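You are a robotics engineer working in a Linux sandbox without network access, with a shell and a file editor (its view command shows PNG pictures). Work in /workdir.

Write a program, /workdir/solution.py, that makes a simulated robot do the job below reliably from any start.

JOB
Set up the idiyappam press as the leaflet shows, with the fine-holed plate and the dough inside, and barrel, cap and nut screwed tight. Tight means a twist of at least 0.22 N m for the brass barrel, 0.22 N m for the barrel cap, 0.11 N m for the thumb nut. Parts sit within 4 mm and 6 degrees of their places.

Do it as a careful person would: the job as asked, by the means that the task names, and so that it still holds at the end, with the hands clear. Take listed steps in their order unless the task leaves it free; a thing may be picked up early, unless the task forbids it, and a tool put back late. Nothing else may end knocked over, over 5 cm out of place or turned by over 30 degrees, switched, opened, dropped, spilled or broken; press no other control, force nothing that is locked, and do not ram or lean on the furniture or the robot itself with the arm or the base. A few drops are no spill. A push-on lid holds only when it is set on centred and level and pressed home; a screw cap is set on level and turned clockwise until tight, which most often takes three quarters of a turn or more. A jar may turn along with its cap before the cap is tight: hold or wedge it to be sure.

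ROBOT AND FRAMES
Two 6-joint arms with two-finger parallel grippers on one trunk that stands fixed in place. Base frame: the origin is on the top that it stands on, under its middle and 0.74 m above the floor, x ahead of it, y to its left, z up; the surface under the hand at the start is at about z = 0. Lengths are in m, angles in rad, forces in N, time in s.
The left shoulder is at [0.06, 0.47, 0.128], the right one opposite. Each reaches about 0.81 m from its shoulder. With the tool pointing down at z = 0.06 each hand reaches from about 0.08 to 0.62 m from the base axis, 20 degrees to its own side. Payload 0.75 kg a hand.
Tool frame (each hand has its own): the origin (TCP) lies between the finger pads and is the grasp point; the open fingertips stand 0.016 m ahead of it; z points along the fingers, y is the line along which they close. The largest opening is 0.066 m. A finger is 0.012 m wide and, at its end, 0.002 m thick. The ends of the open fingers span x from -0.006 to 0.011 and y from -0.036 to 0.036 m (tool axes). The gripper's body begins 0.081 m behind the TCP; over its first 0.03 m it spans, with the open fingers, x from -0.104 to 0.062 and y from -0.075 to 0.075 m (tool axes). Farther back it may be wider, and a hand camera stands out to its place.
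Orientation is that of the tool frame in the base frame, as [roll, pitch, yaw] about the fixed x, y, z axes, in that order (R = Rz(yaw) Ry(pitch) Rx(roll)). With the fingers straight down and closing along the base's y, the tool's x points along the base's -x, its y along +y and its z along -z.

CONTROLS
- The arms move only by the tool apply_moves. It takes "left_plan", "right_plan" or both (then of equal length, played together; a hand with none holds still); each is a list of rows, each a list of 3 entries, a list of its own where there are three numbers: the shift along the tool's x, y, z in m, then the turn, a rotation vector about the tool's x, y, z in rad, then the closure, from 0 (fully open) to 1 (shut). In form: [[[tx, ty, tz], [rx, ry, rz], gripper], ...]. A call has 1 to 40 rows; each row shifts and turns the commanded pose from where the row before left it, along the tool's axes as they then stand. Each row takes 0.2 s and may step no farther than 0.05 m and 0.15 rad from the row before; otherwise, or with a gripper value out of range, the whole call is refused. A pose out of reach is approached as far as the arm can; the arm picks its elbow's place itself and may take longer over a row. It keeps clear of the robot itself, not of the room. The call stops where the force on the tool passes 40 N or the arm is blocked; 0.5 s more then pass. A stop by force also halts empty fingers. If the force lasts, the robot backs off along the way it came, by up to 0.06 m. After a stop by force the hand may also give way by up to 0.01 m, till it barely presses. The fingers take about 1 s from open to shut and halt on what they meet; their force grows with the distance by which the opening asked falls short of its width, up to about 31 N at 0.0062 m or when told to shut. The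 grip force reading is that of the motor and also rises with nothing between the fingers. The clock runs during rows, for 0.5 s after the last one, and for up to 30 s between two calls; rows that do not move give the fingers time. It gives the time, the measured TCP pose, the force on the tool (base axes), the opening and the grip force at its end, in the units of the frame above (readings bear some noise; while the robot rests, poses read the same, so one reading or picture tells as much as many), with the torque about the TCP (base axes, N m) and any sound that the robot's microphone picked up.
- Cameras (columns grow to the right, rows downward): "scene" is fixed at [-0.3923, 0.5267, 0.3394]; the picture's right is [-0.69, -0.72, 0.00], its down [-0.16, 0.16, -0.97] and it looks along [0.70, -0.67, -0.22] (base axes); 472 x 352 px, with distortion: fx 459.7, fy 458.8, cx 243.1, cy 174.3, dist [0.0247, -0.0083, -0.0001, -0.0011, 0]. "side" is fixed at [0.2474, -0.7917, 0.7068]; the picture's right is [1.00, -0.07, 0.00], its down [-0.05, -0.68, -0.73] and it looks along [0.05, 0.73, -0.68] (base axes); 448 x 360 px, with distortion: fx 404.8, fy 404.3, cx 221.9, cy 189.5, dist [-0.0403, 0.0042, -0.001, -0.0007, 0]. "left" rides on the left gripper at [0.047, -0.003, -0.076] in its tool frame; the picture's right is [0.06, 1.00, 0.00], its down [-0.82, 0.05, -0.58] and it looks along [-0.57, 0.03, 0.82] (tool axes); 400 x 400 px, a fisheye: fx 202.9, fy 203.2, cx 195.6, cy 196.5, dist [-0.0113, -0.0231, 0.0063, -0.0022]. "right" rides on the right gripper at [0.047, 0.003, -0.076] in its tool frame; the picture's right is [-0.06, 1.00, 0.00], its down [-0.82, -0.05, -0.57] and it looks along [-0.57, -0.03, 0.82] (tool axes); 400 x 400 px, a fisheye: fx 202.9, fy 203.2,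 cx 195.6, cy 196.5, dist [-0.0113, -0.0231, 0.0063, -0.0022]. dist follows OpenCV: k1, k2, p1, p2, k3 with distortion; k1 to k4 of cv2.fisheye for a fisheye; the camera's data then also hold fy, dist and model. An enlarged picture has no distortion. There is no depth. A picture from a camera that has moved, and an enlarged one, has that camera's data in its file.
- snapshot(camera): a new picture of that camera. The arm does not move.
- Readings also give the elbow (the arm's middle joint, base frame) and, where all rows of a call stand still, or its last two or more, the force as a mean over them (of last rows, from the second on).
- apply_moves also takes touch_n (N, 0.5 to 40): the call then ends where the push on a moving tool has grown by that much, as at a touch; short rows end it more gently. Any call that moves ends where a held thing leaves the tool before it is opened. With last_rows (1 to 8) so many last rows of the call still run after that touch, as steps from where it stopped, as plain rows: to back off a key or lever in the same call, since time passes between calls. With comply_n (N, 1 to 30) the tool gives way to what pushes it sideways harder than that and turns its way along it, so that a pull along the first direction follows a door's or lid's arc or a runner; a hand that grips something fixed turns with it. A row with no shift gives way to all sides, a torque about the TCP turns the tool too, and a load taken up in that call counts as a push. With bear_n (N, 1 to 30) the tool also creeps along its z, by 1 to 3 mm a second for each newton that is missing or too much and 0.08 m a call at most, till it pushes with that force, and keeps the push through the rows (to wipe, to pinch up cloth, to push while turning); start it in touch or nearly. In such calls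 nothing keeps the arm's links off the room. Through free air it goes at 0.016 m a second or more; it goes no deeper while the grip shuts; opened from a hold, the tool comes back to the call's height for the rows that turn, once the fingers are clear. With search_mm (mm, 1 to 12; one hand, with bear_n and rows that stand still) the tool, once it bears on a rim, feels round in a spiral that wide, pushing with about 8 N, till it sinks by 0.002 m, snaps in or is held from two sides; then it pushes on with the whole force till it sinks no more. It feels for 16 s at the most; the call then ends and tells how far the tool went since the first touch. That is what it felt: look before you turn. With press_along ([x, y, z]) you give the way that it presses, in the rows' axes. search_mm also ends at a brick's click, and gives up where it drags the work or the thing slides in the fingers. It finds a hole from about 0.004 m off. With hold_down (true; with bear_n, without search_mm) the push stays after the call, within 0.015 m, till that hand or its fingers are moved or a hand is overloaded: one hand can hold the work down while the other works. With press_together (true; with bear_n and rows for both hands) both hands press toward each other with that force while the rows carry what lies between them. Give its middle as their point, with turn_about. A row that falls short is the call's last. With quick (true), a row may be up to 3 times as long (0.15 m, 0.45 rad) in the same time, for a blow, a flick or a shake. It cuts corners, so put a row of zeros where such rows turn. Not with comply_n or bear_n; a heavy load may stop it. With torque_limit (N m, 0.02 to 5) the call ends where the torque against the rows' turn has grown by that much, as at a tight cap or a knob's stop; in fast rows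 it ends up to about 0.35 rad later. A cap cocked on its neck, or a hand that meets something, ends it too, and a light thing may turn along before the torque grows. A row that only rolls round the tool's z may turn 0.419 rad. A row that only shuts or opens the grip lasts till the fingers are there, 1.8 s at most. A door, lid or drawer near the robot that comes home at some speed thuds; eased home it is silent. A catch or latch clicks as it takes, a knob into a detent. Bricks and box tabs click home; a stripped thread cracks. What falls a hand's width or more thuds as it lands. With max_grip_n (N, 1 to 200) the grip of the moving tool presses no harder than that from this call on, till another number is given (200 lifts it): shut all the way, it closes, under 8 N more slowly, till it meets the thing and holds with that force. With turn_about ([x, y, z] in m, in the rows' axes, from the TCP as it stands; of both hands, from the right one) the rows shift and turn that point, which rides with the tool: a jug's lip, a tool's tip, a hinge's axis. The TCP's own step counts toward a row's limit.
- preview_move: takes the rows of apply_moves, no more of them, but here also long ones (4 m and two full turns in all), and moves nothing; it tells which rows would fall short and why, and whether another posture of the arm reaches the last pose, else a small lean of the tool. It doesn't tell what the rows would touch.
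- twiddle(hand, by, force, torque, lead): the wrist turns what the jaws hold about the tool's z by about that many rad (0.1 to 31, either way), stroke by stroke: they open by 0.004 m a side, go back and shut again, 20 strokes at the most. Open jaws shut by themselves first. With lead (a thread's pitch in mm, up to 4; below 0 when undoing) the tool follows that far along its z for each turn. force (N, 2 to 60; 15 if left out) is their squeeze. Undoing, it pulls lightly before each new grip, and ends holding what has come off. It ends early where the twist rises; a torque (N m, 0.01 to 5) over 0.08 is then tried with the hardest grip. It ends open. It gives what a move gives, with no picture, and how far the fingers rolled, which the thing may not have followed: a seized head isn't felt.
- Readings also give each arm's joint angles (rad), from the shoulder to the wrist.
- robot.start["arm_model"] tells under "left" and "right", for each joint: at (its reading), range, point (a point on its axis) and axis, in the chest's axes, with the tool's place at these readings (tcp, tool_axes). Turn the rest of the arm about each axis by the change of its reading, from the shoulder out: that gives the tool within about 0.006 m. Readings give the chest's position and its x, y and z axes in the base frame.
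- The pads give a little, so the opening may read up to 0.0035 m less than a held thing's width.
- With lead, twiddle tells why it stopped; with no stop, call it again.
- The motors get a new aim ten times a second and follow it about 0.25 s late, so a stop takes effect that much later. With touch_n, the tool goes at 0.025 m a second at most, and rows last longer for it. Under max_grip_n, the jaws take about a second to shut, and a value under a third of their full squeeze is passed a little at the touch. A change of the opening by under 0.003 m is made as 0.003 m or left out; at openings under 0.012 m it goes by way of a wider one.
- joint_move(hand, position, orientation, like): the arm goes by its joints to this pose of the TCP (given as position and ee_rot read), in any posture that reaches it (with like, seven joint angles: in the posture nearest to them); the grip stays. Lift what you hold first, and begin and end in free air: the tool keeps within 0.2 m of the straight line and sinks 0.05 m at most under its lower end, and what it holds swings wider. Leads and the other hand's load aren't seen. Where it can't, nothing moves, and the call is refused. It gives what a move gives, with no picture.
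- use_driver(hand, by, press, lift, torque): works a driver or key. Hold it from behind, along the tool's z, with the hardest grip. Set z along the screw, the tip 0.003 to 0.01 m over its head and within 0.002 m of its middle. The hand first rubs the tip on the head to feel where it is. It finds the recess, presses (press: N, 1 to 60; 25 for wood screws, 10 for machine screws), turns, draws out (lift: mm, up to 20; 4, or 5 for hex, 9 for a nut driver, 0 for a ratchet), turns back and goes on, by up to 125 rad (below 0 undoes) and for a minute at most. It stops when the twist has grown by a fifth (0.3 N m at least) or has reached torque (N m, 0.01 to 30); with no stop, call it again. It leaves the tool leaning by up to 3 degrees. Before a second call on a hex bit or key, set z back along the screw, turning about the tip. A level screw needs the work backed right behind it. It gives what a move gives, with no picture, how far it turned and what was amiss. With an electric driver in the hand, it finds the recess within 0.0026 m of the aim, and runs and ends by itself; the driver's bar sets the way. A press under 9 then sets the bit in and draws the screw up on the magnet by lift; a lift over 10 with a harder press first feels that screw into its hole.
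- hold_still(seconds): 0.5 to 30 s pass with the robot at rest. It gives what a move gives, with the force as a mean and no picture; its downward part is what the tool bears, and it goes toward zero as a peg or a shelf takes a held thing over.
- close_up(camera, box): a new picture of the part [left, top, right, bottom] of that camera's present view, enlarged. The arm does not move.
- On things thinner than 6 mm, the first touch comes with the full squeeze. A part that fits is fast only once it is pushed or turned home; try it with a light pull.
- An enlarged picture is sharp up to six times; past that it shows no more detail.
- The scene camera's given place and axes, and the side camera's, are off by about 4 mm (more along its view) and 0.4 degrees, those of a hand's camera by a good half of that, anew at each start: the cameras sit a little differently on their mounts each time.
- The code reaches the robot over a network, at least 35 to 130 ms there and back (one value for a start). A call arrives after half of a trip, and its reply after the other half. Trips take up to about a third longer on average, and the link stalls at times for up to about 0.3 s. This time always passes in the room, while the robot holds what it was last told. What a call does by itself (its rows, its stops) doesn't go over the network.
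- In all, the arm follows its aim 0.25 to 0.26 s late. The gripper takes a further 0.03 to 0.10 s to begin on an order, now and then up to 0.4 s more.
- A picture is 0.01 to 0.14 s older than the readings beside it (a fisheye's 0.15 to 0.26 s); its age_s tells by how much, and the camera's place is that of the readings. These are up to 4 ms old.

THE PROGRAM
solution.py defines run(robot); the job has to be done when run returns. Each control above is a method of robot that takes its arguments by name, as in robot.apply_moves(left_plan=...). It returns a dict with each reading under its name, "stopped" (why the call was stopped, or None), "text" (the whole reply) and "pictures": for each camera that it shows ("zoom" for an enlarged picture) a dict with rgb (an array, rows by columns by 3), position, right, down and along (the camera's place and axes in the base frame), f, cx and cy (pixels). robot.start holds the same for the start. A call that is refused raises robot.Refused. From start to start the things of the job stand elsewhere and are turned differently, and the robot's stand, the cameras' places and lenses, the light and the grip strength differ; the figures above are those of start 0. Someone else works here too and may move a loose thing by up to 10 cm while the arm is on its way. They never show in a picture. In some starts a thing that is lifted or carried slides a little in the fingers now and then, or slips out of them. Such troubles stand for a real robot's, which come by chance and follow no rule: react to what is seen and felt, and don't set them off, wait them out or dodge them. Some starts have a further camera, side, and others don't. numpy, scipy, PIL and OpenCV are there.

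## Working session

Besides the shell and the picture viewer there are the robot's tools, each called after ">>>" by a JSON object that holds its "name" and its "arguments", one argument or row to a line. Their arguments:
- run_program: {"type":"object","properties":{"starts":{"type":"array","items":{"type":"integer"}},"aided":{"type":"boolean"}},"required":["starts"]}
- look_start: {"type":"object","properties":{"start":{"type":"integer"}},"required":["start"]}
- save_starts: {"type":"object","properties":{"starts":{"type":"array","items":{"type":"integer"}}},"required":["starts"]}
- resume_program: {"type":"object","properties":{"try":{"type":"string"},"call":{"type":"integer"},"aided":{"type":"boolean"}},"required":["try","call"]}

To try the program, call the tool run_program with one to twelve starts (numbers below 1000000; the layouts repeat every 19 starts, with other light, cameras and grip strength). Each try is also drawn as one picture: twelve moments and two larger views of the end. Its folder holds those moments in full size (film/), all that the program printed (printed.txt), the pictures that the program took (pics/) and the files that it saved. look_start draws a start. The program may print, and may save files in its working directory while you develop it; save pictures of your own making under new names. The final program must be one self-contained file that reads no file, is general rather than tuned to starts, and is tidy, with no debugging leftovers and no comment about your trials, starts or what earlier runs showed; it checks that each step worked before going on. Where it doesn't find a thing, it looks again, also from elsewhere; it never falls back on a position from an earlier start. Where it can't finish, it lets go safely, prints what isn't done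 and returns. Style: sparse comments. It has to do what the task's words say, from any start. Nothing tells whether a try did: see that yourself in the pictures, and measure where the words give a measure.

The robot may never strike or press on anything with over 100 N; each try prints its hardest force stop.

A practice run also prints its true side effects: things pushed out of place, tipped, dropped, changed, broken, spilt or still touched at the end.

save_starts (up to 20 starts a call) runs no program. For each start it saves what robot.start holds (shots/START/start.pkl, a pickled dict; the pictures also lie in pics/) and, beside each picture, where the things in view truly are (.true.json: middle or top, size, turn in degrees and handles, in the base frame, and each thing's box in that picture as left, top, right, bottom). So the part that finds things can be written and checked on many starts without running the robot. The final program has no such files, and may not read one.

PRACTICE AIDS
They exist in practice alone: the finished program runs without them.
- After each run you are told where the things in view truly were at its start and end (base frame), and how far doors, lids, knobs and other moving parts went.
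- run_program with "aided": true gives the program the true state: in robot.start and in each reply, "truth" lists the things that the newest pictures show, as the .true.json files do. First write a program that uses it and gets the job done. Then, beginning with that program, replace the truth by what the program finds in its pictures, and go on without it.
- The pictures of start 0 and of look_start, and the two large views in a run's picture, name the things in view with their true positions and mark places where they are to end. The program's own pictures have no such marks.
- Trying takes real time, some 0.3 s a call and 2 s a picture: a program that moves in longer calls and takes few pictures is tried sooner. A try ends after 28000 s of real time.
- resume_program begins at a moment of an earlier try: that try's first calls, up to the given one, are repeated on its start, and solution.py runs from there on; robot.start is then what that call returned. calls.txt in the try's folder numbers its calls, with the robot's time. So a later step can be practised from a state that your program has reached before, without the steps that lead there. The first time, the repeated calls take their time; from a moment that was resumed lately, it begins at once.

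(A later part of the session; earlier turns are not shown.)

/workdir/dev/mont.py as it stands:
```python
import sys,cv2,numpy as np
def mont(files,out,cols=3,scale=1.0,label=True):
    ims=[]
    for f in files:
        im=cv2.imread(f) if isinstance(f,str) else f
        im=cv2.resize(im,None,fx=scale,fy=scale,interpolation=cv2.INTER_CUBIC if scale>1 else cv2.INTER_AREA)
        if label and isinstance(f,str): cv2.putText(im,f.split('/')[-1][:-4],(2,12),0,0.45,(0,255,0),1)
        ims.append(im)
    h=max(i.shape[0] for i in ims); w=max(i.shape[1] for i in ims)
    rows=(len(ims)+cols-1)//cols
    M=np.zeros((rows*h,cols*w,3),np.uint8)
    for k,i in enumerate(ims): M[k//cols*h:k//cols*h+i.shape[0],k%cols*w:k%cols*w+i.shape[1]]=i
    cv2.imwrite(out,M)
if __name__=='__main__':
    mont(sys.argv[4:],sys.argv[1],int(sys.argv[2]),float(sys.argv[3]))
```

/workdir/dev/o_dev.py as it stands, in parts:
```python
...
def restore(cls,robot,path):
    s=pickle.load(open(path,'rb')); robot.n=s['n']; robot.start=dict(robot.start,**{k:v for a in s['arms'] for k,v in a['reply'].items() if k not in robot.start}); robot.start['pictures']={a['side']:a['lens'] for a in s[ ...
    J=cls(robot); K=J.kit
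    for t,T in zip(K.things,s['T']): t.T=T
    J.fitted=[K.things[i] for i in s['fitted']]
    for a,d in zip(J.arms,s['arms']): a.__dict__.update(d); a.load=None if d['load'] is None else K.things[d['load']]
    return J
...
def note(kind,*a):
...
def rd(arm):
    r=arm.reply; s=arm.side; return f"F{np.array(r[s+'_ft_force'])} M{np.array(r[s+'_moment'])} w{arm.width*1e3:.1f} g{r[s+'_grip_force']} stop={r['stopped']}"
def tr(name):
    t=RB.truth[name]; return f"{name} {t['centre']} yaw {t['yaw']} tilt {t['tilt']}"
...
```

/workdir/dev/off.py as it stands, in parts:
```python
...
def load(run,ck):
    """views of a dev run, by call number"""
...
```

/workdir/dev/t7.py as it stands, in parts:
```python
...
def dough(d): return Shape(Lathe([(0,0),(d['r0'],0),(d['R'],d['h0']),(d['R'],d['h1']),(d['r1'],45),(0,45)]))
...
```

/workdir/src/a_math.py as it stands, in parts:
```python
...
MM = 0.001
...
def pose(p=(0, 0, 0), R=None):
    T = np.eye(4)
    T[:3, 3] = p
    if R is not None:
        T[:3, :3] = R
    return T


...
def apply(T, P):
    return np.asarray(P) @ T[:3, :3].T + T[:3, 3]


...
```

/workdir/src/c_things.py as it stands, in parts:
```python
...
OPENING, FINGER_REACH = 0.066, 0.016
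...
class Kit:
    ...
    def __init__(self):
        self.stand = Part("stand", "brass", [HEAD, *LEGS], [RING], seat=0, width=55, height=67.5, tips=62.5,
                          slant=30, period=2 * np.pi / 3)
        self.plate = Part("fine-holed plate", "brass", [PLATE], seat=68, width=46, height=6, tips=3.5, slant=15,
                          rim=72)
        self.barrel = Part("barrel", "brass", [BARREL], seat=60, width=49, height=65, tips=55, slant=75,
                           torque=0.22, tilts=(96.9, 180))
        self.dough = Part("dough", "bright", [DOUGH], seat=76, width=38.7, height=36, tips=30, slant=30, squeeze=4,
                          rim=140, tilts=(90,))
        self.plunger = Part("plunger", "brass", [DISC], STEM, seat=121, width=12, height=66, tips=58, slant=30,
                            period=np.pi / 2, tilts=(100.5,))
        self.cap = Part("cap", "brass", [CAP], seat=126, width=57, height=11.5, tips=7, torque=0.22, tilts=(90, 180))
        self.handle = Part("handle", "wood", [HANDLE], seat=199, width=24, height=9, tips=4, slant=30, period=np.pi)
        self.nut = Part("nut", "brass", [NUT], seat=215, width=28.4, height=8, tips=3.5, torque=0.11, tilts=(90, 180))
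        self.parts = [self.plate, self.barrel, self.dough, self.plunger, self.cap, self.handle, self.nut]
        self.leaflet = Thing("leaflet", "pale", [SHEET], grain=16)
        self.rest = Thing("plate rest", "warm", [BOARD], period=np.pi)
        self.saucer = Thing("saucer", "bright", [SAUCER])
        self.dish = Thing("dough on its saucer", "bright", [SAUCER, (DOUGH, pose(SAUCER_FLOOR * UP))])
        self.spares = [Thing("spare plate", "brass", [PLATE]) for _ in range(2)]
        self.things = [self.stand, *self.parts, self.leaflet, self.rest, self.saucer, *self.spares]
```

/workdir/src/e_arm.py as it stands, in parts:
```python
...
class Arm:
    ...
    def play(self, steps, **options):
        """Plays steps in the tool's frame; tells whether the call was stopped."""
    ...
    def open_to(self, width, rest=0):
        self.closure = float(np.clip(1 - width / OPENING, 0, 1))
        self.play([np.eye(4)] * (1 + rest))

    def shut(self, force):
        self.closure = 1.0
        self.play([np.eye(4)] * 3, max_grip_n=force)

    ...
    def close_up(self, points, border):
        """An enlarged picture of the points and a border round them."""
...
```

```bash
cd /workdir; cat src/i_plan.py src/j_job.py; cat dev/o_dev.py dev/o_x.py dev/o_d.py dev/build.py
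```

```text
# ---------------------------------------------------------------- choosing grips

APPROACH, LIFT = 0.06, 0.04
TILTS = np.arange(-11, 13) * 15 * DEG


def strain(q):
    """A cost that grows as joints come near their limits."""
    margin = np.minimum(q - JOINT_LOW, JOINT_HIGH - q) / SLACK
    return float(np.exp(-margin / 1.5).sum())


def grips(part, T):
    """Grips on the part at T, with their tilts, that have the fingers closing level and pointing down."""
    up = T[2, :3]
    if part.period == np.pi:
        turns = [0, np.pi]
    else:
        turns = around(24) if abs(up[2]) > 0.95 else heading(up) + around(2)
    for turn, tilt in itertools.product(turns, TILTS):
        if np.sin(tilt) * (up[0] * np.cos(turn) + up[1] * np.sin(turn)) + np.cos(tilt) * up[2] > 0.48:
            yield tilt, part.grip(turn, tilt)


def holds(part, T, rooms, slack=0.5, above=LIFT, slant=np.pi):
    """For each arm and tilt, the cost and the pose of the best grip on the part at T."""
    best = {}
    for room in rooms:
        arm, options = room.arm, []
        for tilt, G in grips(part, T):
            tool = T @ G
            q = arm.reach(tool, slack) if abs(tilt) < slant + 0.01 else None
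            if q is not None:
                near = [arm.reach(S, slack) for S in (backed(tool, APPROACH), shifted(tool, above * UP))]
                if all(p is not None and np.abs(p - q).max() < 1 for p in near):
                    slope = np.arccos(-tool[2, 2].clip(-1, 1))
                    options.append((strain(q) + 0.3 * strain(near[1]) + slope + slope ** 2, tilt, G, q, near[0]))
        for cost, tilt, G, q, before in sorted(options, key=lambda option: option[0]):
            if cost < best.get((arm, tilt), (np.inf,))[0]:
                clear = min(room.gap(q, part.opening), room.gap(before, part.opening))
                cost += 1.5 * np.exp(-clear / 0.006)
                if clear > 2.5 * MM and cost < best.get((arm, tilt), (np.inf,))[0]:
                    best[arm, tilt] = cost, G
    return best


def free_spots(part, room):
    """Places on the table, well apart, where the part can be put down for a new grip."""
    low = room.points[room.points[:, 2] < 0.1, :2]
    grid = np.mgrid[0.1:0.47:0.01, -0.34:0.35:0.01].reshape(2, -1).T
    space = KDTree(low).query(grid)[0] - norm(part.shape.points[:, :2], axis=1).max()
    spots = []
    for i in np.argsort(-np.minimum(space, 0.05) + 0.05 * np.abs(grid[:, 1])):
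        if space[i] > 0.015 and len(spots) < 16 and all(norm(grid[i] - spot) > 0.06 for spot in spots):
            spots.append(grid[i])
    return spots


def next_hop(part, goals, rooms):
    """The arm and grip for taking the part now, and where to put it down (None: it can go straight on).

    goals holds a cost for each arm and tilt with which the part can be put on.
    """
    here = holds(part, part.T, rooms)
    onward = {key: (cost, None) for key, cost in goals.items()}
    stops = []
    for rests in ([], part.rests[:1], part.rests[1:2]):
        for spot, rest in itertools.product(free_spots(part, rooms[0]) if rests else [], rests):
            for turn in around(1 if rest[2, 2] > 0.99 and part.period != np.pi else 6):
                T = pose((*spot, 0)) @ spin(turn) @ rest
                stops.append((T, holds(part, T, rooms, 1.2)))
        for _, (T, there) in itertools.product(range(3), stops):
            rest_cost = min((there[key][0] + onward[key][0] for key in there if key in onward), default=np.inf)
            for key, (cost, G) in there.items():
                total = cost + rest_cost + 2 + norm(T[:2, 3] - part.T[:2, 3])
                if total < onward.get(key, (np.inf,))[0]:
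                    onward[key] = total, (T, G)
        ways = [(here[key][0] + onward[key][0], i, key) for i, key in enumerate(here) if key in onward]
        if ways:
            key = min(ways)[2]
            return key[0], here[key][1], onward[key][1]
    raise Trouble(f"neither hand can take the {part.name}")


# ---------------------------------------------------------------- the job

IN_HAND = [0.003, 0.001, 0.003, 0.015, 0.1, 0.05]


class Job(Cell):
    def top(self):
        return max(thing.T[2, 3] + thing.length for thing in [self.kit.stand, *self.fitted])

    def seats(self, part):
        """The poses that the part may have on the press."""
        if part is self.kit.handle:
            return [pose(self.kit.stand.T[:3, 3] + part.seat * UP, rot_z(heading(self.kit.plunger.T[:, 0]) + a))
                    for a in around(2) / 2]
        return [self.kit.stand.T @ pose(part.seat * UP)]

    def goals(self, part):
        rooms = [self.room(arm, part, alone=True) for arm in self.arms]
        costs, rise = {}, part.drop(part.grip(0, 0)) + 0.008
        for T in self.seats(part):
            above = self.top() + 0.012 - part.seat - rise
            for key, (cost, _) in holds(part, shifted(T, rise * UP), rooms, 0.8, above, part.slant).items():
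                costs[key] = min(cost, costs.get(key, np.inf))
        return costs

    def look_at(self, arm, thing, spread=NEAR_BY):
        view = arm.close_up(apply(thing.T, thing.shape.points), 0.012)
        fit = best_fit([view], thing.shape, thing.T, spread, self.hiders(thing))
        note("look", view, thing, fit)
        if fit.quality > SURE:
            thing.T = fit.T
        return fit.quality > SURE

    def look_in_hand(self, arm):
        part = arm.load
        view = arm.close_up(apply(part.T, part.shape.points), 0.006)
        fit = best_fit([view], part.shape, part.T, IN_HAND, axes=view.tool[:3, :3])
        note("hand", view, part, fit)
        if fit.quality > SURE:
            part.T, arm.in_hand = fit.T, inverse(view.tool) @ fit.T

    def pick(self, arm, part, G):
        self.park(self.other(arm))
        arm.open_to(part.opening)
        self.travel(arm, backed(part.T @ G, APPROACH))
        for distance in (0.025, 0):
            before = part.T
            if not self.look_at(arm, part):
                raise Trouble(f"the {part.name} is not where it was")
            if is_round(part, part.T):
                part.T = matched(part, part.T, before)
            arm.slide(backed(part.T @ G, distance), rest=2)
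        arm.settle(part.T @ G, 1.2 * MM)
        note("grip", arm, part, part.T @ G)
        self.look_at(arm, part)
        arm.shut(part.squeeze)
        if not -5 * MM < arm.width - part.width < 2.5 * MM:
            raise Trouble(f"the {part.name} is not between the fingers")
        arm.in_hand = inverse(arm.tool) @ part.T
        arm.in_hand[1, 3] -= apply(arm.in_hand, part.height * UP)[1]
        arm.load = part
        arm.slide(shifted(arm.tool, LIFT * UP), rest=2)
        self.look_in_hand(arm)

    def let_go(self, arm):
        part, arm.load, arm.in_hand = arm.load, None, None
        arm.open_to(part.opening, rest=1)
        arm.slide(backed(arm.tool, APPROACH), rest=2)

    def put_down(self, arm, T, G):
        part = arm.load
        goal = T @ G @ arm.in_hand
        goal = pose(T[:3, 3], swing(goal[:3, 2], T[:3, 2]) @ goal[:3, :3])
        self.travel(arm, shifted(goal, LIFT * UP) @ inverse(arm.in_hand))
        self.look_in_hand(arm)
        goal = matched(part, goal, part.T)
        arm.slide(shifted(goal, -1 * MM * UP) @ inverse(arm.in_hand), rest=1)
        self.let_go(arm)
        part.T = goal
        self.look_at(arm, part)

    def fetch(self, part):
        """Gets the part into a hand, held so that it can be put on."""
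        for _ in range(4):
            rooms = [self.room(arm, part, alone=True) for arm in self.arms]
            arm, G, stop = next_hop(part, self.goals(part), rooms)
            note("hop", arm, part, G, stop)
            self.pick(arm, part, G)
            if stop is None:
                return arm
            self.put_down(arm, *stop)
        raise Trouble(f"no good grip was found on the {part.name}")

    def hover(self, arm, part):
        """The best tool pose for holding the part at its seat."""
        room, options = self.room(arm), []
        rise = self.top() + 0.012 - part.seat
        for T in self.seats(part):
            for turn in around(2 if part is self.kit.handle else 24):
                tool = T @ spin(turn) @ inverse(arm.in_hand)
                above = shifted(tool, rise * UP)
                for side in (-1, 1):
                    look = shifted(above, -(0.045 * above[:3, 0] + 0.028 * side * above[:3, 1]) * [1, 1, 0])
                    qs = [arm.reach(S, 0.3) for S in (tool, above, look)]
                    if all(q is not None for q in qs) and np.ptp(qs, axis=0).max() < 1:
                        clear = min(room.hand_gap(S, arm.width) for S in (above, look))
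                        options.append((sum(map(strain, qs)) + 0.1 * abs(qs[0][5]) + 3 * np.exp(-clear / 0.006),
                                        len(options), T @ spin(turn), look))
        if not options:
            raise Trouble(f"the {arm.side} hand cannot bring the {part.name} over the press")
        return min(options)[2:]
import pickle, os, time, traceback, glob
np.set_printoptions(suppress=True,linewidth=200,precision=2)
NM={'stand':'press stand','plate rest':'plate rest','barrel':'brass barrel','cap':'barrel cap','plunger':'brass plunger','nut':'thumb nut','handle':'cross handle','dough':'dough roll','fine-holed plate':'fine-holed plate','leaflet':'leaflet','saucer':'steel saucer'}
def true_pose(t):
    T=pose(t['centre'],rot_z(t['yaw']*DEG)@rot_y((t.get('tilt') or 0)*DEG)); return T@pose((0,0,-t['size'][2]/2))
class Log:
    def __init__(s,robot,n=0): s.r=robot; s.n=n; s.log=[]; s.start=robot.start; s.Refused=robot.Refused; s.truth={}; s._add('start',{},robot.start)
    def _add(s,n,k,r):
        d={a:b for a,b in r.items() if a!='pictures'}; d['pictures']={}; d['call']=s.n
        for t in r.get('truth') or []: s.truth[t['name']]=t
        for c,p in r.get('pictures',{}).items():
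            f=sorted((x for x in os.listdir('pics') if x.endswith('_'+c+'.png')),key=lambda x:int(x.split('_')[0]))
            d['pictures'][c]=dict({a:b for a,b in p.items() if a!='rgb'},file=f[-1] if f else None); p['file']=f[-1] if f else None
        s.log.append((n,k,d))
    def __getattr__(s,n):
        if n.startswith('__'): raise AttributeError(n)
        def f(**k):
            s.n+=1
            try: r=getattr(s.r,n)(**k)
            except s.Refused as e: print('REFUSED',n,e); raise
            s._add(n,k,r); return r
        return f
    def save(s): pickle.dump(s.log,open('log.pkl','wb'))
RB=None
def state(J):
    K=J.kit; ix=lambda t:None if t is None else K.things.index(t)
    return dict(T=[t.T for t in K.things],fitted=[ix(t) for t in J.fitted],n=RB.n,time=RB.log[-1][2].get('time_s'),
        arms=[dict({k:v for k,v in a.__dict__.items() if k not in('robot','load','reply')},load=ix(a.load),reply={k:v for k,v in a.reply.items() if k!='pictures'}) for a in J.arms])
def ckpt(J,name):
    pickle.dump(state(J),open(f'ck_{RB.n}.pkl','wb')); print(f'-- {name}: call {RB.n}, t {J.arms[0].reply["time_s"]:.0f}/{J.arms[1].reply["time_s"]:.0f}')
def restore(cls,robot,path):
    s=pickle.load(open(path,'rb')); robot.n=s['n']; robot.start=dict(robot.start,**{k:v for a in s['arms'] for k,v in a['reply'].items() if k not in robot.start}); robot.start['pictures']={a['side']:a['lens'] for a in s['arms']}
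    J=cls(robot); K=J.kit
    for t,T in zip(K.things,s['T']): t.T=T
    J.fitted=[K.things[i] for i in s['fitted']]
    for a,d in zip(J.arms,s['arms']): a.__dict__.update(d); a.load=None if d['load'] is None else K.things[d['load']]
    return J
def errs(J,only=None):
    out=[]
    for t in J.kit.things:
        if only and t not in only: continue
        if t.name in NM and NM[t.name] in RB.truth:
            if t.T is None: out.append(t.name+' NONE'); continue
            W=RB.truth[NM[t.name]]; out.append(f'{t.name[:7]} {((t.centre()-W["centre"])*1e3).round().astype(int)}')
    return ' '.join(out)
def overlay(v,items,name=None,k=1):
    im=cv2.resize(v.rgb[:,:,::-1].copy(),None,fx=k,fy=k,interpolation=cv2.INTER_CUBIC)
    for i,(shape,T) in enumerate(items):
        X=v.visible_edges(shape,T,[h for j,h in enumerate(items) if j!=i])[0]
        for u in v.project(apply(T,X)):
            u=np.round((u+0.5)*k-0.5).astype(int); im[u[1],u[0]]=(255,0,255); im[u[1],u[0]+1]=(255,255,0)
    if name: cv2.imwrite(name,im)
    return im
def run(robot):
    global RB
    RB=Log(robot)
    try: go(RB)
    except Exception: print(traceback.format_exc()[-1200:])
    finally: RB.save()
IMS=[]
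def note(kind,*a):
    if kind in('look','hand','press'):
        v,t,f=a; d=gap(f.T,t.T); W=RB.truth.get(NM.get(t.name)); e='' if W is None else ((t.centre(f.T)-W['centre'])*1e3).round(1)
        print(f' {kind} {t.name[:7]} q{f.quality:.2f} d',(d*[1e3,1e3,1e3,57,57,57]).round(1),'err',e,f'#{RB.n}')
        overlay(v,[(t.shape,f.T)],f'v{RB.n:03d}_{kind}.png')
    elif kind=='grip':
        arm,t,T=a; print(' grip miss',(gap(T,arm.tool)*[1e3,1e3,1e3,57,57,57]).round(1))
    elif kind=='hop':
        arm,t,G,stop=a; print('hop',t.name,arm.side,'tilt',round(np.arccos(np.clip(-G[2,2],-1,1))/DEG),None if stop is None else (stop[0][:2,3],round(lean(stop[0])/DEG)))
    else: print(kind,*a)
def rd(arm):
    r=arm.reply; s=arm.side; return f"F{np.array(r[s+'_ft_force'])} M{np.array(r[s+'_moment'])} w{arm.width*1e3:.1f} g{r[s+'_grip_force']} stop={r['stopped']}"
def tr(name):
    t=RB.truth[name]; return f"{name} {t['centre']} yaw {t['yaw']} tilt {t['tilt']}"
def extra(r):
    return ' | '.join(l for l in r['text'].split('\n') if not l.startswith(('left_','right_','chest','time_s')))[:400]
def axial(J,arm,part,q6=0.0):
    J.park(J.other(arm)); arm.open_to(part.opening)
    opts=[(abs(q[5]-q6),i,G) for i,a in enumerate(around(24)) if (q:=arm.reach(part.T@(G:=part.grip(a,0)))) is not None]
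    G=min(opts)[2]; J.travel(arm,backed(part.T@G,0.04))
    for d in (0.02,0):
        b=part.T; J.look_at(arm,part); part.T=matched(part,part.T,b); arm.slide(backed(part.T@G,d),rest=2)
    arm.settle(part.T@G,0.7*MM); note('grip',arm,part,part.T@G); return G
def tw(arm,**k):
    q0=arm.q; z0=arm.tool[2,3]; t0=arm.reply['time_s']; arm.note(RB.twiddle(hand=arm.side,**k)); arm.aim=None
    print('twiddle',k,extra(arm.reply),rd(arm),'dq6 %.2f dz %.1f dt %.0f'%(arm.q[5]-q0[5],(arm.tool[2,3]-z0)*1e3,arm.reply['time_s']-t0)); arm.snapshot()
def over(J,arm,part,host):
    K=J.kit; T,look=J.hover(arm,part); J.travel(arm,look); J.look_in_hand(arm); S=K.stand.T; J.look_at(arm,K.stand); D=K.stand.T@inverse(S); T=D@T
    for p in J.fitted: p.T=D@p.T
    J.look_at(arm,host,[0.002,0.002,0.002,0.01,0.01,0.2]); c=apply(host.T,host.length*UP); T[:2,3]=c[:2]
    tool=T@inverse(arm.in_hand); rise=J.top()+0.006-part.seat
    arm.settle(shifted(tool,rise*UP),0.5*MM); print('hover miss',gap(T,part.T)*[1e3,1e3,1e3,57,57,57],rd(arm)); ckpt(J,'hover')
    return T
def down(arm,T,h):
    part=arm.load; arm.slide(shifted(T,h*UP)@inverse(arm.in_hand),step=0.002,rest=2,free=False); print('down to %.1f: at'%(h*1e3),gap(part.T,T)[:3]*1e3,rd(arm))
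def go(robot):
    J=restore(Job,robot,'/workdir/runs/019_start0/ck_124.pkl'); K=J.kit; arm=J.arms[1]
    K.barrel.T=K.stand.T@pose(0.06*UP); arm.slide(backed(arm.tool,0.05),rest=2); J.look_at(arm,K.barrel)
    for part in (K.dough,K.plunger):
        arm=J.fetch(part); print(rd(arm),arm.in_hand[:3,3]*1e3,arm.in_hand[:3,2]); T=over(J,arm,part,K.barrel)
        down(arm,T,part.drop(inverse(arm.in_hand))); J.let_go(arm); part.T=T; J.fitted.append(part); J.look_at(arm,part); print(tr(NM[part.name])); ckpt(J,part.name)
    part=K.cap; arm=J.fetch(part); print(rd(arm),arm.in_hand[:3,3]*1e3,arm.in_hand[:3,2]); T=over(J,arm,part,K.plunger)
    for h in (0.065,0.052): down(arm,T,h)
    J.look_in_hand(arm); print(tr('barrel cap'),tr('brass plunger')); ckpt(J,'cap half')
import sys,glob
s=''.join(open(f).read() for f in sorted(glob.glob('/workdir/src/*.py')))
for f in sys.argv[1:]: s+='\n\n'+open(f).read()
open('/workdir/solution.py','w').write(s); compile(s,'solution.py','exec'); print(len(s.split('\n')),'lines')
```

```bash
cd /workdir; cat dev/off.py; ls runs/020_start0; cat runs/020_start0/printed.txt; tail -15 runs/020_start0/calls.txt | cut -c1-250
```

```text
import sys,glob,pickle,json,time; sys.path.insert(0,'/workdir/dev')
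for _f in sorted(glob.glob('/workdir/src/*.py')): exec(compile(open(_f).read(),_f,'exec'))
from mont import mont
np.set_printoptions(suppress=True,linewidth=200,precision=2)
SURVEYS=['010_start19']+sorted(f.split('/')[-1] for f in glob.glob('/workdir/runs/011_*'))
def pic(run,p): return dict(p,rgb=cv2.imread(f'/workdir/runs/{run}/pics/'+p['file'])[:,:,::-1].copy())
class Fake:
    def __init__(s,run):
        s.log=pickle.load(open(f'/workdir/runs/{run}/log.pkl','rb')); s.start=dict(s.log[0][2]); s.start['pictures']={c:pic(run,p) for c,p in s.start['pictures'].items()}
def survey(run):
    rb=Fake(run); A={h:Arm(rb,h) for h in('left','right')}; rec,truth=pickle.load(open(f'/workdir/runs/{run}/rec.pkl','rb')); V={}
    for h,kind,q,w,p in rec:
        a=A[h]; a.q=q; a.width=w; V.setdefault(kind,[]).append(View(pic(run,list(p.values())[0]),a))
    return rb,A,V,truth
def true_pose(t):
    T=pose(t['centre'],rot_z(t['yaw']*DEG)@rot_y((t.get('tilt') or 0)*DEG)); return T@pose((0,0,-t['size'][2]/2))
def draw(v,items,k=2,mask=True):
    im=v.rgb[:,:,::-1].copy()
    if mask:
        e=cv2.morphologyEx(v.free.astype(np.uint8),cv2.MORPH_GRADIENT,np.ones((2,2),np.uint8))>0; im[e]=(0,200,0)
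    im=cv2.resize(im,None,fx=k,fy=k,interpolation=cv2.INTER_CUBIC)
    for shape,T in items:
        X=v.visible_edges(shape,T,[])[0]
        for u in v.project(apply(T,X)):
            u=np.round((u+0.5)*k-0.5).astype(int); im[u[1],u[0]]=(255,0,255); im[u[1],u[0]+1]=(255,255,0)
    return im
class Dummy:
    def __init__(s,start): s.start=start
def load(run,ck):
    """views of a dev run, by call number"""
    s=pickle.load(open('/workdir/runs/'+ck,'rb')); log=pickle.load(open(f'/workdir/runs/{run}/log.pkl','rb')); A={}
    for d in s['arms']:
        a=Arm.__new__(Arm); a.__dict__.update(d); a.load=None; A[d['side']]=a
    V={}
    for n,k,r in log:
        for h,a in A.items():
            if h+'_position' in r: a.note(r)
        if n in('close_up','snapshot'): V[r['call']]=View(pic(run,list(r['pictures'].values())[0]),A[k['camera']])
    K=Kit()
    for t,T in zip(K.things,s['T']): t.T=T
    return V,K,A,log
NM={'stand':'press stand','plate rest':'plate rest','barrel':'brass barrel','cap':'barrel cap','plunger':'brass plunger','nut':'thumb nut','handle':'cross handle','dough':'dough roll','fine-holed plate':'fine-holed plate','leaflet':'leaflet','saucer':'steel saucer'}
def layout(s):
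    T={}
    for f in glob.glob(f'/workdir/shots/{s}/pics/*.true.json'):
        for t in json.load(open(f))['things']: T[t['name']]=t
    if s==10: T=pickle.load(open('/workdir/runs/011_start29/rec.pkl','rb'))[1]
    J=Job(Dummy(pickle.load(open(f'/workdir/shots/{s}/start.pkl','rb')))); K=J.kit
    for t in K.things:
        if t.name in NM: t.T=true_pose(T[NM[t.name]])
    for t,n in zip(K.spares,('slotted plate','star plate')): t.T=true_pose(T[n])
    for a in J.arms: a.q=a.reach(pose((0.3,-0.5*a.sign,0.25),DOWN)); a.tool=a.tool_at(a.q)
    return J
def note(*a): pass
def topview(J,extra=(),k=600):
    im=np.full((int(0.85*k),int(1.2*k),3),255,np.uint8); px=lambda p:(int((0.6-p[1])*k),int((0.75-p[0])*k))
    for t in J.known():
        for p in apply(t.T,t.shape.points): cv2.circle(im,px(p),1,(0,140,200) if t.colour=='brass' else (90,90,90),-1)
    for a in J.arms:
        cv2.circle(im,px(a.shoulder),5,(0,0,0),-1); cv2.circle(im,px(a.shoulder),int(0.5*k),(200,200,200),1)
    for p,c in extra: cv2.circle(im,px(p),3,c,-1)
    return im
calls.txt
film
film.png
log.pkl
pics
printed.txt
solution.py
v127_look.png
v131_look.png
v133_look.png
v137_look.png
 look barrel q0.73 d [-0.1 -1.6 -0.6  0.6  0.3 -0.8] err [ 2.  -0.8  0. ] #127
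hop dough left tilt 30 None
 look dough q0.81 d [-0.7  0.7 -1.4 -0.1  0.1  0.1] err [ 1.4  0.8 -1.4] #131
 look dough q0.81 d [ 0.1 -0.1  0.1 -0.  -0.   0.1] err [ 1.5  0.7 -1.3] #133
 grip miss [-0.5  0.3  0.1 -0.1  0.1  0.2]
 look dough q0.82 d [ 0.4  0.1  0.1  0.1  0.  -0. ] err [ 1.9  0.7 -1.2] #137
Traceback (most recent call last):
  File "solution.py", line 1357, in run
    try: go(RB)
         ~~^^^^
  File "solution.py", line 1404, in go
    arm=J.fetch(part); print(rd(arm),arm.in_hand[:3,3]*1e3,arm.in_hand[:3,2]); T=over(J,arm,part,K.barrel)
  File "solution.py", line 1275, in fetch
    self.pick(arm, part, G)
    ~~~~~~~~~^^^^^^^^^^^^^^
  File "solution.py", line 1245, in pick
    raise Trouble(f"the {part.name} is not between the fingers")
<run_path>.Trouble: the dough is not between the fingers

124 325.2 s snapshot
125 326.0 s joint_move
126 327.8 s apply_moves
127 328.2 s close_up
128 332.3 s apply_moves
129 333.2 s apply_moves
130 339.7 s apply_moves
131 339.8 s close_up
132 341.4 s apply_moves
133 341.4 s close_up
134 342.9 s apply_moves
135 343.7 s apply_moves
136 344.4 s apply_moves
137 344.5 s close_up
138 347.8 s apply_moves
```

```bash
cd /workdir; python3 -c "
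import pickle
L=pickle.load(open('runs/020_start0/log.pkl','rb'))
for n,k,r in L[-3:]:
    print(n,{a:(b if 'plan' not in a else b[-1]) for a,b in k.items()}); print(r['text'][:1200])
"; python3 dev/mont.py /tmp/m.png 2 1 runs/020_start0/v137_look.png runs/020_start0/film/$(ls runs/020_start0/film | tail -1); ls runs/020_start0/film runs/020_start0/pics
```

```text
apply_moves {'left_plan': [[0.00023633329245392742, -0.0001983820147005988, -0.002088402054179539], [-0.006601354413122522, 0.005342338760429239, -0.0024613011735574526], 0.08030303030303032]}
time_s: 344.4
left_position: [0.2137, 0.283, 0.0516]
left_ee_rot: [-3.126, 0.534, 0.438]
left_ft_force: [3.3, -1.8, -1.4]
left_moment: [-0.04, 0.07, 0.01]
left_gripper_width: 0.0607
left_grip_force: 0.0
left_joint angles: [0.536, 0.023, 0.0, 2.292, 0.459, 1.199, -2.423]
left_elbow: [0.1173, 0.4359, 0.4271]
right_position: [0.2971, -0.4974, 0.2517]
right_ee_rot: [3.132, -0.01, 3.086]
right_ft_force: [3.0, 0.5, 0.7]
right_moment: [-0.01, -0.04, -0.01]
right_gripper_width: 0.0659
right_grip_force: 0.1
right_joint angles: [-0.124, -0.387, 0.0, 1.881, 0.009, 1.66, -0.068]
right_elbow: [0.0021, -0.463, 0.428]
left joints allow a turn about the tool's z of: [0.524, -5.411]
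chest position: [0.0001, -0.0001, 0.1279]
chest axes: [[1.0, 0.0, 0.0], [0.0, 1.0, 0.0], [0.0, 0.0, 1.0]]
close_up {'camera': 'left', 'box': [124, 66, 259, 223]}
2.10 times; it has an f, cx and cy of its own
apply_moves {'left_plan': [[0.0, 0.0, 0.0], [0.0, 0.0, 0.0], 1.0], 'max_grip_n': 4}
time_s: 347.8
left_position: [0.2132, 0.2835, 0.0514]
left_ee_rot: [-3.122, 0.534, 0.442]
left_ft_force: [1.5, -1.1, 0.3]
left_mean force: [1.61, -1.01, -0.4]
left_moment: [-0.06, -0.04, 0.04]
left_gripper_width: 0.0315
left_grip_force: 0.0
left_joint angles: [0.536, 0.023, 0.0, 2.293, 0.457, 1.199, -2.419]
left_elbow: [0.1173, 0.4359, 0.4271]
right_position: [0.297, -0.4975, 0.2517]
right_ee_rot: [3.132, -0.01, 3.086]
right_ft_force: [2.1, 0.2, 0.1]
right_mean force: [1.97, -0.04, 0.49]
right_moment: [-0.03, -0.02, -0.04]
right_gripper_width: 0.0659
right_grip_force: 0.1
right_joint angles: [-0.124, -0.387, 0.0, 1.881, 0.009, 1.66, -0.068]
right_elbow: [0.0021, -0.463, 0.428]
left joints allow a turn about the tool's z of: [0.524, -5.411]
chest position: [0.0001, -0.0001, 0.1279]
chest axes: [[1.0, 0.0, 0.0], [0.0, 1.0, 0.0], [0.0, 0.0, 1.0]]
runs/020_start0/film:
00_189s.png
01_201s.png
02_201s.png
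03_238s.png
04_238s.png
05_290s.png
06_290s.png
07_325s.png
08_325s.png
09_343s.png
10_343s.png
11_348s.png

runs/020_start0/pics:
155_right.json
155_right.png
158_zoom.json
158_zoom.png
162_zoom.json
162_zoom.png
164_zoom.json
164_zoom.png
169_zoom.json
169_zoom.png
```

View /workdir/runs/020_start0/film.png

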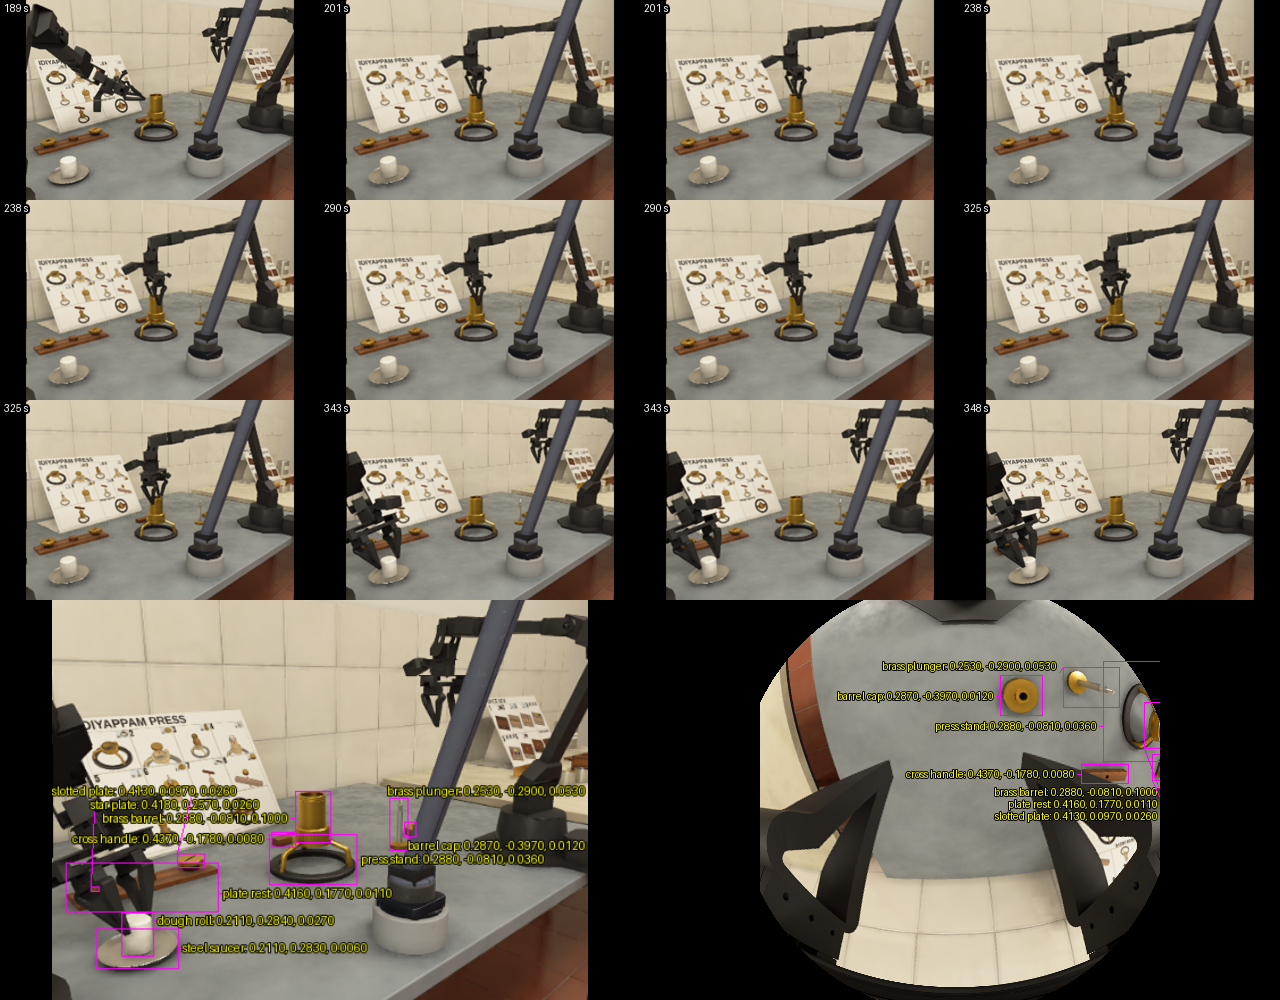

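```bash
cd /workdir; cat > dev/o_e.py <<'E'
def go(robot):
    J=restore(Job,robot,'/workdir/runs/019_start0/ck_124.pkl'); K=J.kit; arm=J.arms[0]
    arm.note(robot.hold_still(seconds=0.5)); arm.closure=0.0803; print(rd(arm))
    arm.close_up(apply(K.dough.T,K.dough.shape.points),0.012)
    for w in (0.045,0.040,0.037,0.034,0.031):
        arm.closure=1-w/OPENING; arm.play([np.eye(4)]*4,max_grip_n=200); print(w,rd(arm)); arm.close_up(apply(K.dough.T,K.dough.shape.points),0.012)
    arm.open_to(0.06,rest=2); print(rd(arm)); arm.close_up(apply(K.dough.T,K.dough.shape.points),0.012)
    arm.shut(3); print(rd(arm))
    for i in range(3): arm.note(robot.hold_still(seconds=0.6)); print(rd(arm))
    arm.close_up(apply(K.dough.T,K.dough.shape.points),0.012)
    arm.play([pose((0,0,-0.01))]*3); print(rd(arm),tr('dough roll'));arm.close_up(apply(K.dough.T,K.dough.shape.points),0.012); print(tr('dough roll'))
E
python3 dev/build.py dev/o_dev.py dev/o_x.py dev/o_e.py
```

```text
1411 lines
```

>>> {"name": "resume_program", "arguments": {
  "try": "020_start0",
  "call": 137,
  "aided": true
}}

```text
start 0: the program ran to its end; ended at 363 s after 21 calls; force stops 0; side effects: press dough is still touched; picture: runs/021_start0/film.png
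truly, at the start (base frame, m): press stand middle [0.288, -0.08, 0.036], turned -119.0 degrees; fine-holed plate middle [0.416, 0.177, 0.026], turned -92.0 degrees; dough roll middle [0.211, 0.283, 0.027], turned -58.0 degrees; brass plunger middle [0.253, -0.29, 0.053], turned 158.0 degrees; cross handle middle [0.437, -0.178, 0.008], turned -89.0 degrees; brass barrel middle [0.24, 0.124, 0.029], turned 37.0 degrees; barrel cap middle [0.287, -0.397, 0.012], turned 59.0 degrees; thumb nut middle [0.536, -0.312, 0.01], turned -102.0 degrees; slotted plate middle [0.413, 0.097, 0.026], turned -62.0 degrees; plate rest middle [0.416, 0.177, 0.011], turned -92.0 degrees; star plate middle [0.418, 0.257, 0.026], turned -92.0 degrees; leaflet middle [0.645, -0.022, 0.133], turned -84.0 degrees; steel saucer middle [0.211, 0.283, 0.006], turned -58.0 degrees
truly, at the end (base frame, m): press stand middle [0.288, -0.081, 0.036], turned -119.0 degrees; dough roll middle [0.22, 0.292, 0.047], turned -58.0 degrees; brass plunger middle [0.253, -0.29, 0.053], turned 158.0 degrees; cross handle middle [0.437, -0.178, 0.008], turned -89.0 degrees; brass barrel middle [0.288, -0.081, 0.1], turned -119.0 degrees; barrel cap middle [0.287, -0.397, 0.012], turned 59.0 degrees; thumb nut middle [0.536, -0.312, 0.01], turned -102.0 degrees; steel saucer middle [0.211, 0.283, 0.006], turned -58.0 degrees; star plate middle [0.418, 0.257, 0.026], turned -92.0 degrees; plate rest middle [0.416, 0.177, 0.011], turned -92.0 degrees; slotted plate middle [0.413, 0.097, 0.026], turned -62.0 degrees
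F[ 3.9 -2.3 -0.8] M[ 0.02  0.06 -0.01] w60.7 g0.1 stop=None
0.045 F[ 2.1 -1.9  0.4] M[-0.02 -0.01  0.02] w44.5 g0.2 stop=None
0.04 F[ 1.4 -0.9 -0.6] M[-0.02 -0.08  0.07] w39.7 g0.0 stop=None
0.037 F[ 2.  -0.5 -0.4] M[-0.06 -0.1   0.07] w37.0 g0.8 stop=None
0.034 F[-0.9 -0.4  0.3] M[-0.02 -0.09  0.07] w33.6 g2.2 stop=stopped in row 3 (left hand): the held thing left the tool; the commanded pose is now the measured one
0.031 F[ 0.2 -0.4  0.1] M[-0.03 -0.05  0.03] w31.5 g5.7 stop=None
F[-1.4 -0.2 -0.3] M[-0.04 -0.12  0.07] w60.5 g0.1 stop=None
F[-0.1  0.6 -0.2] M[-0.04 -0.06  0.04] w32.8 g3.6 stop=None
F[-0.7 -0.3  0.7] M[-0.03 -0.01  0.03] w32.8 g3.8 stop=None
F[ 0.2 -0.2  0.1] M[-0.04 -0.04  0.05] w32.8 g3.6 stop=None
F[ 0.  -0.1  0.1] M[-0.06  0.01  0.04] w32.8 g3.8 stop=None
F[-0.2 -0.6 -4.1] M[-0.08 -0.07  0.09] w32.8 g3.6 stop=None dough roll [0.22, 0.292, 0.047] yaw -58.0 tilt 1
dough roll [0.22, 0.292, 0.047] yaw -58.0 tilt 1
```

```bash
cd /workdir; python3 - <<'E'
import re
p='src/c_things.py'; s=open(p).read()
s=s.replace("slant=30, squeeze=4,","slant=30, squeeze=3,")
open(p,'w').write(s)
p='src/j_job.py'; s=open(p).read()
s=s.replace("if not -5 * MM < arm.width - part.width < 2.5 * MM:","if not (-11 if part is self.kit.dough else -5) * MM < arm.width - part.width < 2.5 * MM:")
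open(p,'w').write(s)
E
python3 dev/build.py dev/o_dev.py dev/o_x.py dev/o_d.py
```

```text
1409 lines
```

>>> {"name": "resume_program", "arguments": {
  "try": "019_start0",
  "call": 124,
  "aided": true
}}

```text
start 0: the program ran to its end; ended at 438 s after 81 calls; force stops 0; side effects: press cap is still touched; picture: runs/022_start0/film.png
truly, at the start (base frame, m): press stand middle [0.288, -0.08, 0.036], turned -119.0 degrees; fine-holed plate middle [0.416, 0.177, 0.026], turned -92.0 degrees; dough roll middle [0.211, 0.283, 0.027], turned -58.0 degrees; brass plunger middle [0.253, -0.29, 0.053], turned 158.0 degrees; cross handle middle [0.437, -0.178, 0.008], turned -89.0 degrees; brass barrel middle [0.24, 0.124, 0.029], turned 37.0 degrees; barrel cap middle [0.287, -0.397, 0.012], turned 59.0 degrees; thumb nut middle [0.536, -0.312, 0.01], turned -102.0 degrees; slotted plate middle [0.413, 0.097, 0.026], turned -62.0 degrees; plate rest middle [0.416, 0.177, 0.011], turned -92.0 degrees; star plate middle [0.418, 0.257, 0.026], turned -92.0 degrees; leaflet middle [0.645, -0.022, 0.133], turned -84.0 degrees; steel saucer middle [0.211, 0.283, 0.006], turned -58.0 degrees
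truly, at the end (base frame, m): press stand middle [0.288, -0.081, 0.036], turned -119.0 degrees; dough roll middle [0.286, -0.086, 0.15], turned 15.0 degrees; brass plunger middle [0.174, 0.129, 0.012], turned -112.0 degrees; cross handle middle [0.437, -0.178, 0.008], turned -89.0 degrees; brass barrel middle [0.288, -0.081, 0.1], turned -119.0 degrees; barrel cap middle [0.289, -0.079, 0.191], turned 131.0 degrees; thumb nut middle [0.536, -0.312, 0.01], turned -102.0 degrees; slotted plate middle [0.413, 0.097, 0.026], turned -62.0 degrees; steel saucer middle [0.211, 0.283, 0.006], turned -58.0 degrees; plate rest middle [0.416, 0.177, 0.011], turned -92.0 degrees; star plate middle [0.418, 0.257, 0.026], turned -92.0 degrees; leaflet middle [0.645, -0.022, 0.133], turned -84.0 degrees; steel canister middle [0.69, 0.52, 0.068], turned -76.0 degrees
2] #154
dough roll [0.288, -0.086, 0.151] yaw 13.0 tilt 47
-- dough: call 154, t 370/332
hop plunger right tilt 0 None
 look plunger q0.75 d [-0.7  0.1 -0.   0.5  0.1 -6.4] err [ 1.6 -0.8 -0.5] #158
 look plunger q0.73 d [ 0.3 -0.   0.1 -0.  -0.  -0.2] err [ 1.8 -0.8 -0.3] #160
 grip miss [-0.3 -0.  -1.  -0.   0.4 -0. ]
 look plunger q0.76 d [-0.2 -0.1  0.   0.  -0.1 -0.2] err [ 1.6 -0.9 -0.3] #163
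 hand plunger q0.79 d [-0.1  0.  -0.2  0.1  0.1  0.5] err [ 2.1 -0.6 -0.1] #166
F[ 0.7 -0.2 -5.4] M[ 0.19 -0.1  -0.04] w11.1 g31.1 stop=None [ 3.86  0.27 75.15] [-0.01 -0.01 -1.  ]
 hand plunger q0.79 d [-0.   0.1  0.1  0.1  0.1  0.9] err [ 3.2 -1.3  1. ] #168
 look stand q0.67 d [-1.1 -0.7 -0.6  0.4  0.3  0.1] err [ 1.3 -0.4  0.7] #169
 look barrel q0.36 d [-0.2 -0.4  1.4 -0.1 -0.1  0.4] err [ 1.9 -0.8  0.8] #170
hover miss [  1.01  -1.16 -24.52  -0.24   0.04  -0.27] F[-2.   1.7 -1.1] M[0.13 0.08 0.  ] w11.3 g30.5 stop=None
-- hover: call 176, t 375/400
down to 0.0: at [12.69 -5.83 10.51] F[2.5 2.5 9.1] M[-0.1   0.28  0.02] w11.1 g30.7 stop=None
 look plunger q0.19 d [-1.   8.7 -9.9  0.7 -2.4 -4.4] err [ 113.7 -202.6  151.8] #180
brass plunger [0.174, 0.129, 0.012] yaw -112.0 tilt 100
-- plunger: call 180, t 375/406
hop cap right tilt 0 None
 look cap q0.75 d [-0.  -0.7 -0.4  0.1  0.4 -0.1] err [ 2.2 -1.1 -0.4] #183
 look cap q0.76 d [-0.1  0.1 -0.1 -0.1 -0.1  0.2] err [ 2.1 -1.  -0.6] #185
 grip miss [-0.4  1.1  0.1 -0.  -0.   0.2]
 look cap q0.78 d [ 0.1 -0.2 -0.1  0.1  0.1 -0.4] err [ 2.2 -1.2 -0.7] #189
 hand cap q0.78 d [ 0.1  0.5  0.   0.1 -0.  -0. ] err [ 2.1 -0.3 -0.9] #192
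F[-1.1  0.1 -5.1] M[-0.04 -0.18  0.04] w55.6 g31.2 stop=None [-0.69 -0.16 22.94] [ 0.  0. -1.]
 hand cap q0.80 d [-0.   0.   0.   0.1  0.1  0. ] err [ 3.6 -1.4  0.6] #194
 look stand q0.76 d [-0.1 -0.1 -0.6 -0.  -0.1 -0.1] err [ 1.1 -0.5  0.1] #195
 look plunger q0.16 d [-0.3  0.   8.5  0.  -0.8  7.2] err [ 115.4 -210.7  169.5] #196
hover miss [   0.68    0.63 -105.96    0.19   -0.12   -0.08] F[-2.4 -3.5 -4.5] M[ 0.1  -0.12 -0.04] w55.6 g30.6 stop=None
-- hover: call 202, t 375/430
down to 65.0: at [ 0.73  0.95 65.53] F[4.5 7.6 1.5] M[-0.15  0.1   0.04] w55.6 g31.0 stop=None
down to 52.0: at [ 1.41  2.12 53.53] F[ 3.9  6.1 -0.1] M[-0.14  0.12 -0.01] w55.6 g31.0 stop=None
 hand cap q0.80 d [ 0.  -0.  -0.  -0.  -0.1  0. ] err [ 3.5 -0.5  0.1] #205
barrel cap [0.289, -0.079, 0.191] yaw 131.0 tilt 0 brass plunger [0.174, 0.129, 0.012] yaw -112.0 tilt 100
-- cap half: call 205, t 375/438
```

```bash
cd /workdir; head -20 runs/022_start0/printed.txt; ls runs/022_start0; python3 dev/mont.py /tmp/m.png 4 0.8 runs/022_start0/v1[45]*.png
```

```text
 look barrel q0.73 d [ 0.  -1.3 -0.3  0.6  0.3 -0.9] err [ 2.2 -0.6  0.3] #127
hop dough left tilt 30 None
 look dough q0.80 d [-0.5  0.4 -1.4 -0.1  0.1  0.1] err [ 1.5  0.5 -1.5] #131
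 look dough q0.81 d [-0.   0.1  0.1 -0.  -0.   0.1] err [ 1.5  0.6 -1.4] #133
 grip miss [0.  0.7 0.3 0.1 0.  0.1]
 look dough q0.83 d [ 0.2 -0.2  0.  -0.   0.1  0.1] err [ 1.8  0.5 -1.3] #137
 hand dough q0.49 d [-12.3  -5.6  -5.6  -0.8   3.8   0.9] err [-8.6 -4.8 -6.9] #140
F[-0.3  0.2 -5.1] M[-0.09 -0.09  0.07] w32.1 g4.1 stop=None [13.36  0.63 52.14] [-0.44  0.01 -0.9 ]
 hand dough q0.45 d [ 0.1  0.2  0.2 -1.1 -0.5 -0.6] err [  3.6 -10.1  -6.6] #142
 look stand q0.75 d [ 0.3 -0.4  0.1 -0.   0.3 -0.7] err [2.2 0.6 1.2] #143
 look barrel q0.74 d [ 0.   1.4 -0.5 -0.6 -0.4  1.9] err [ 2.6  0.9 -0.1] #144
hover miss [ -0.51   0.35 -69.42  -0.03   0.07   0.  ] F[ 3.  -6.3 -0.3] M[ 0.    0.03 -0.01] w32.1 g4.1 stop=None
-- hover: call 150, t 361/332
down to 31.2: at [-0.58 -2.28 38.08] F[ 4.3 -8.4  3.5] M[ 0.1   0.04 -0.05] w32.1 g3.3 stop=None
 look dough q0.35 d [-6.1 -1.2  1.5  0.3  0.2 -1.1] err [ -3.2   5.2 -50.2] #154
dough roll [0.288, -0.086, 0.151] yaw 13.0 tilt 47
-- dough: call 154, t 370/332
hop plunger right tilt 0 None
 look plunger q0.75 d [-0.7  0.1 -0.   0.5  0.1 -6.4] err [ 1.6 -0.8 -0.5] #158
 look plunger q0.73 d [ 0.3 -0.   0.1 -0.  -0.  -0.2] err [ 1.8 -0.8 -0.3] #160
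calls.txt
ck_150.pkl
ck_154.pkl
ck_176.pkl
ck_180.pkl
ck_202.pkl
ck_205.pkl
film
film.png
log.pkl
pics
printed.txt
solution.py
v127_look.png
v131_look.png
v133_look.png
v137_look.png
v140_hand.png
v142_hand.png
v143_look.png
v144_look.png
v154_look.png
v158_look.png
v160_look.png
v163_look.png
v166_hand.png
v168_hand.png
v169_look.png
v170_look.png
v180_look.png
v183_look.png
v185_look.png
v189_look.png
v192_hand.png
v194_hand.png
v195_look.png
v196_look.png
v205_hand.png
```

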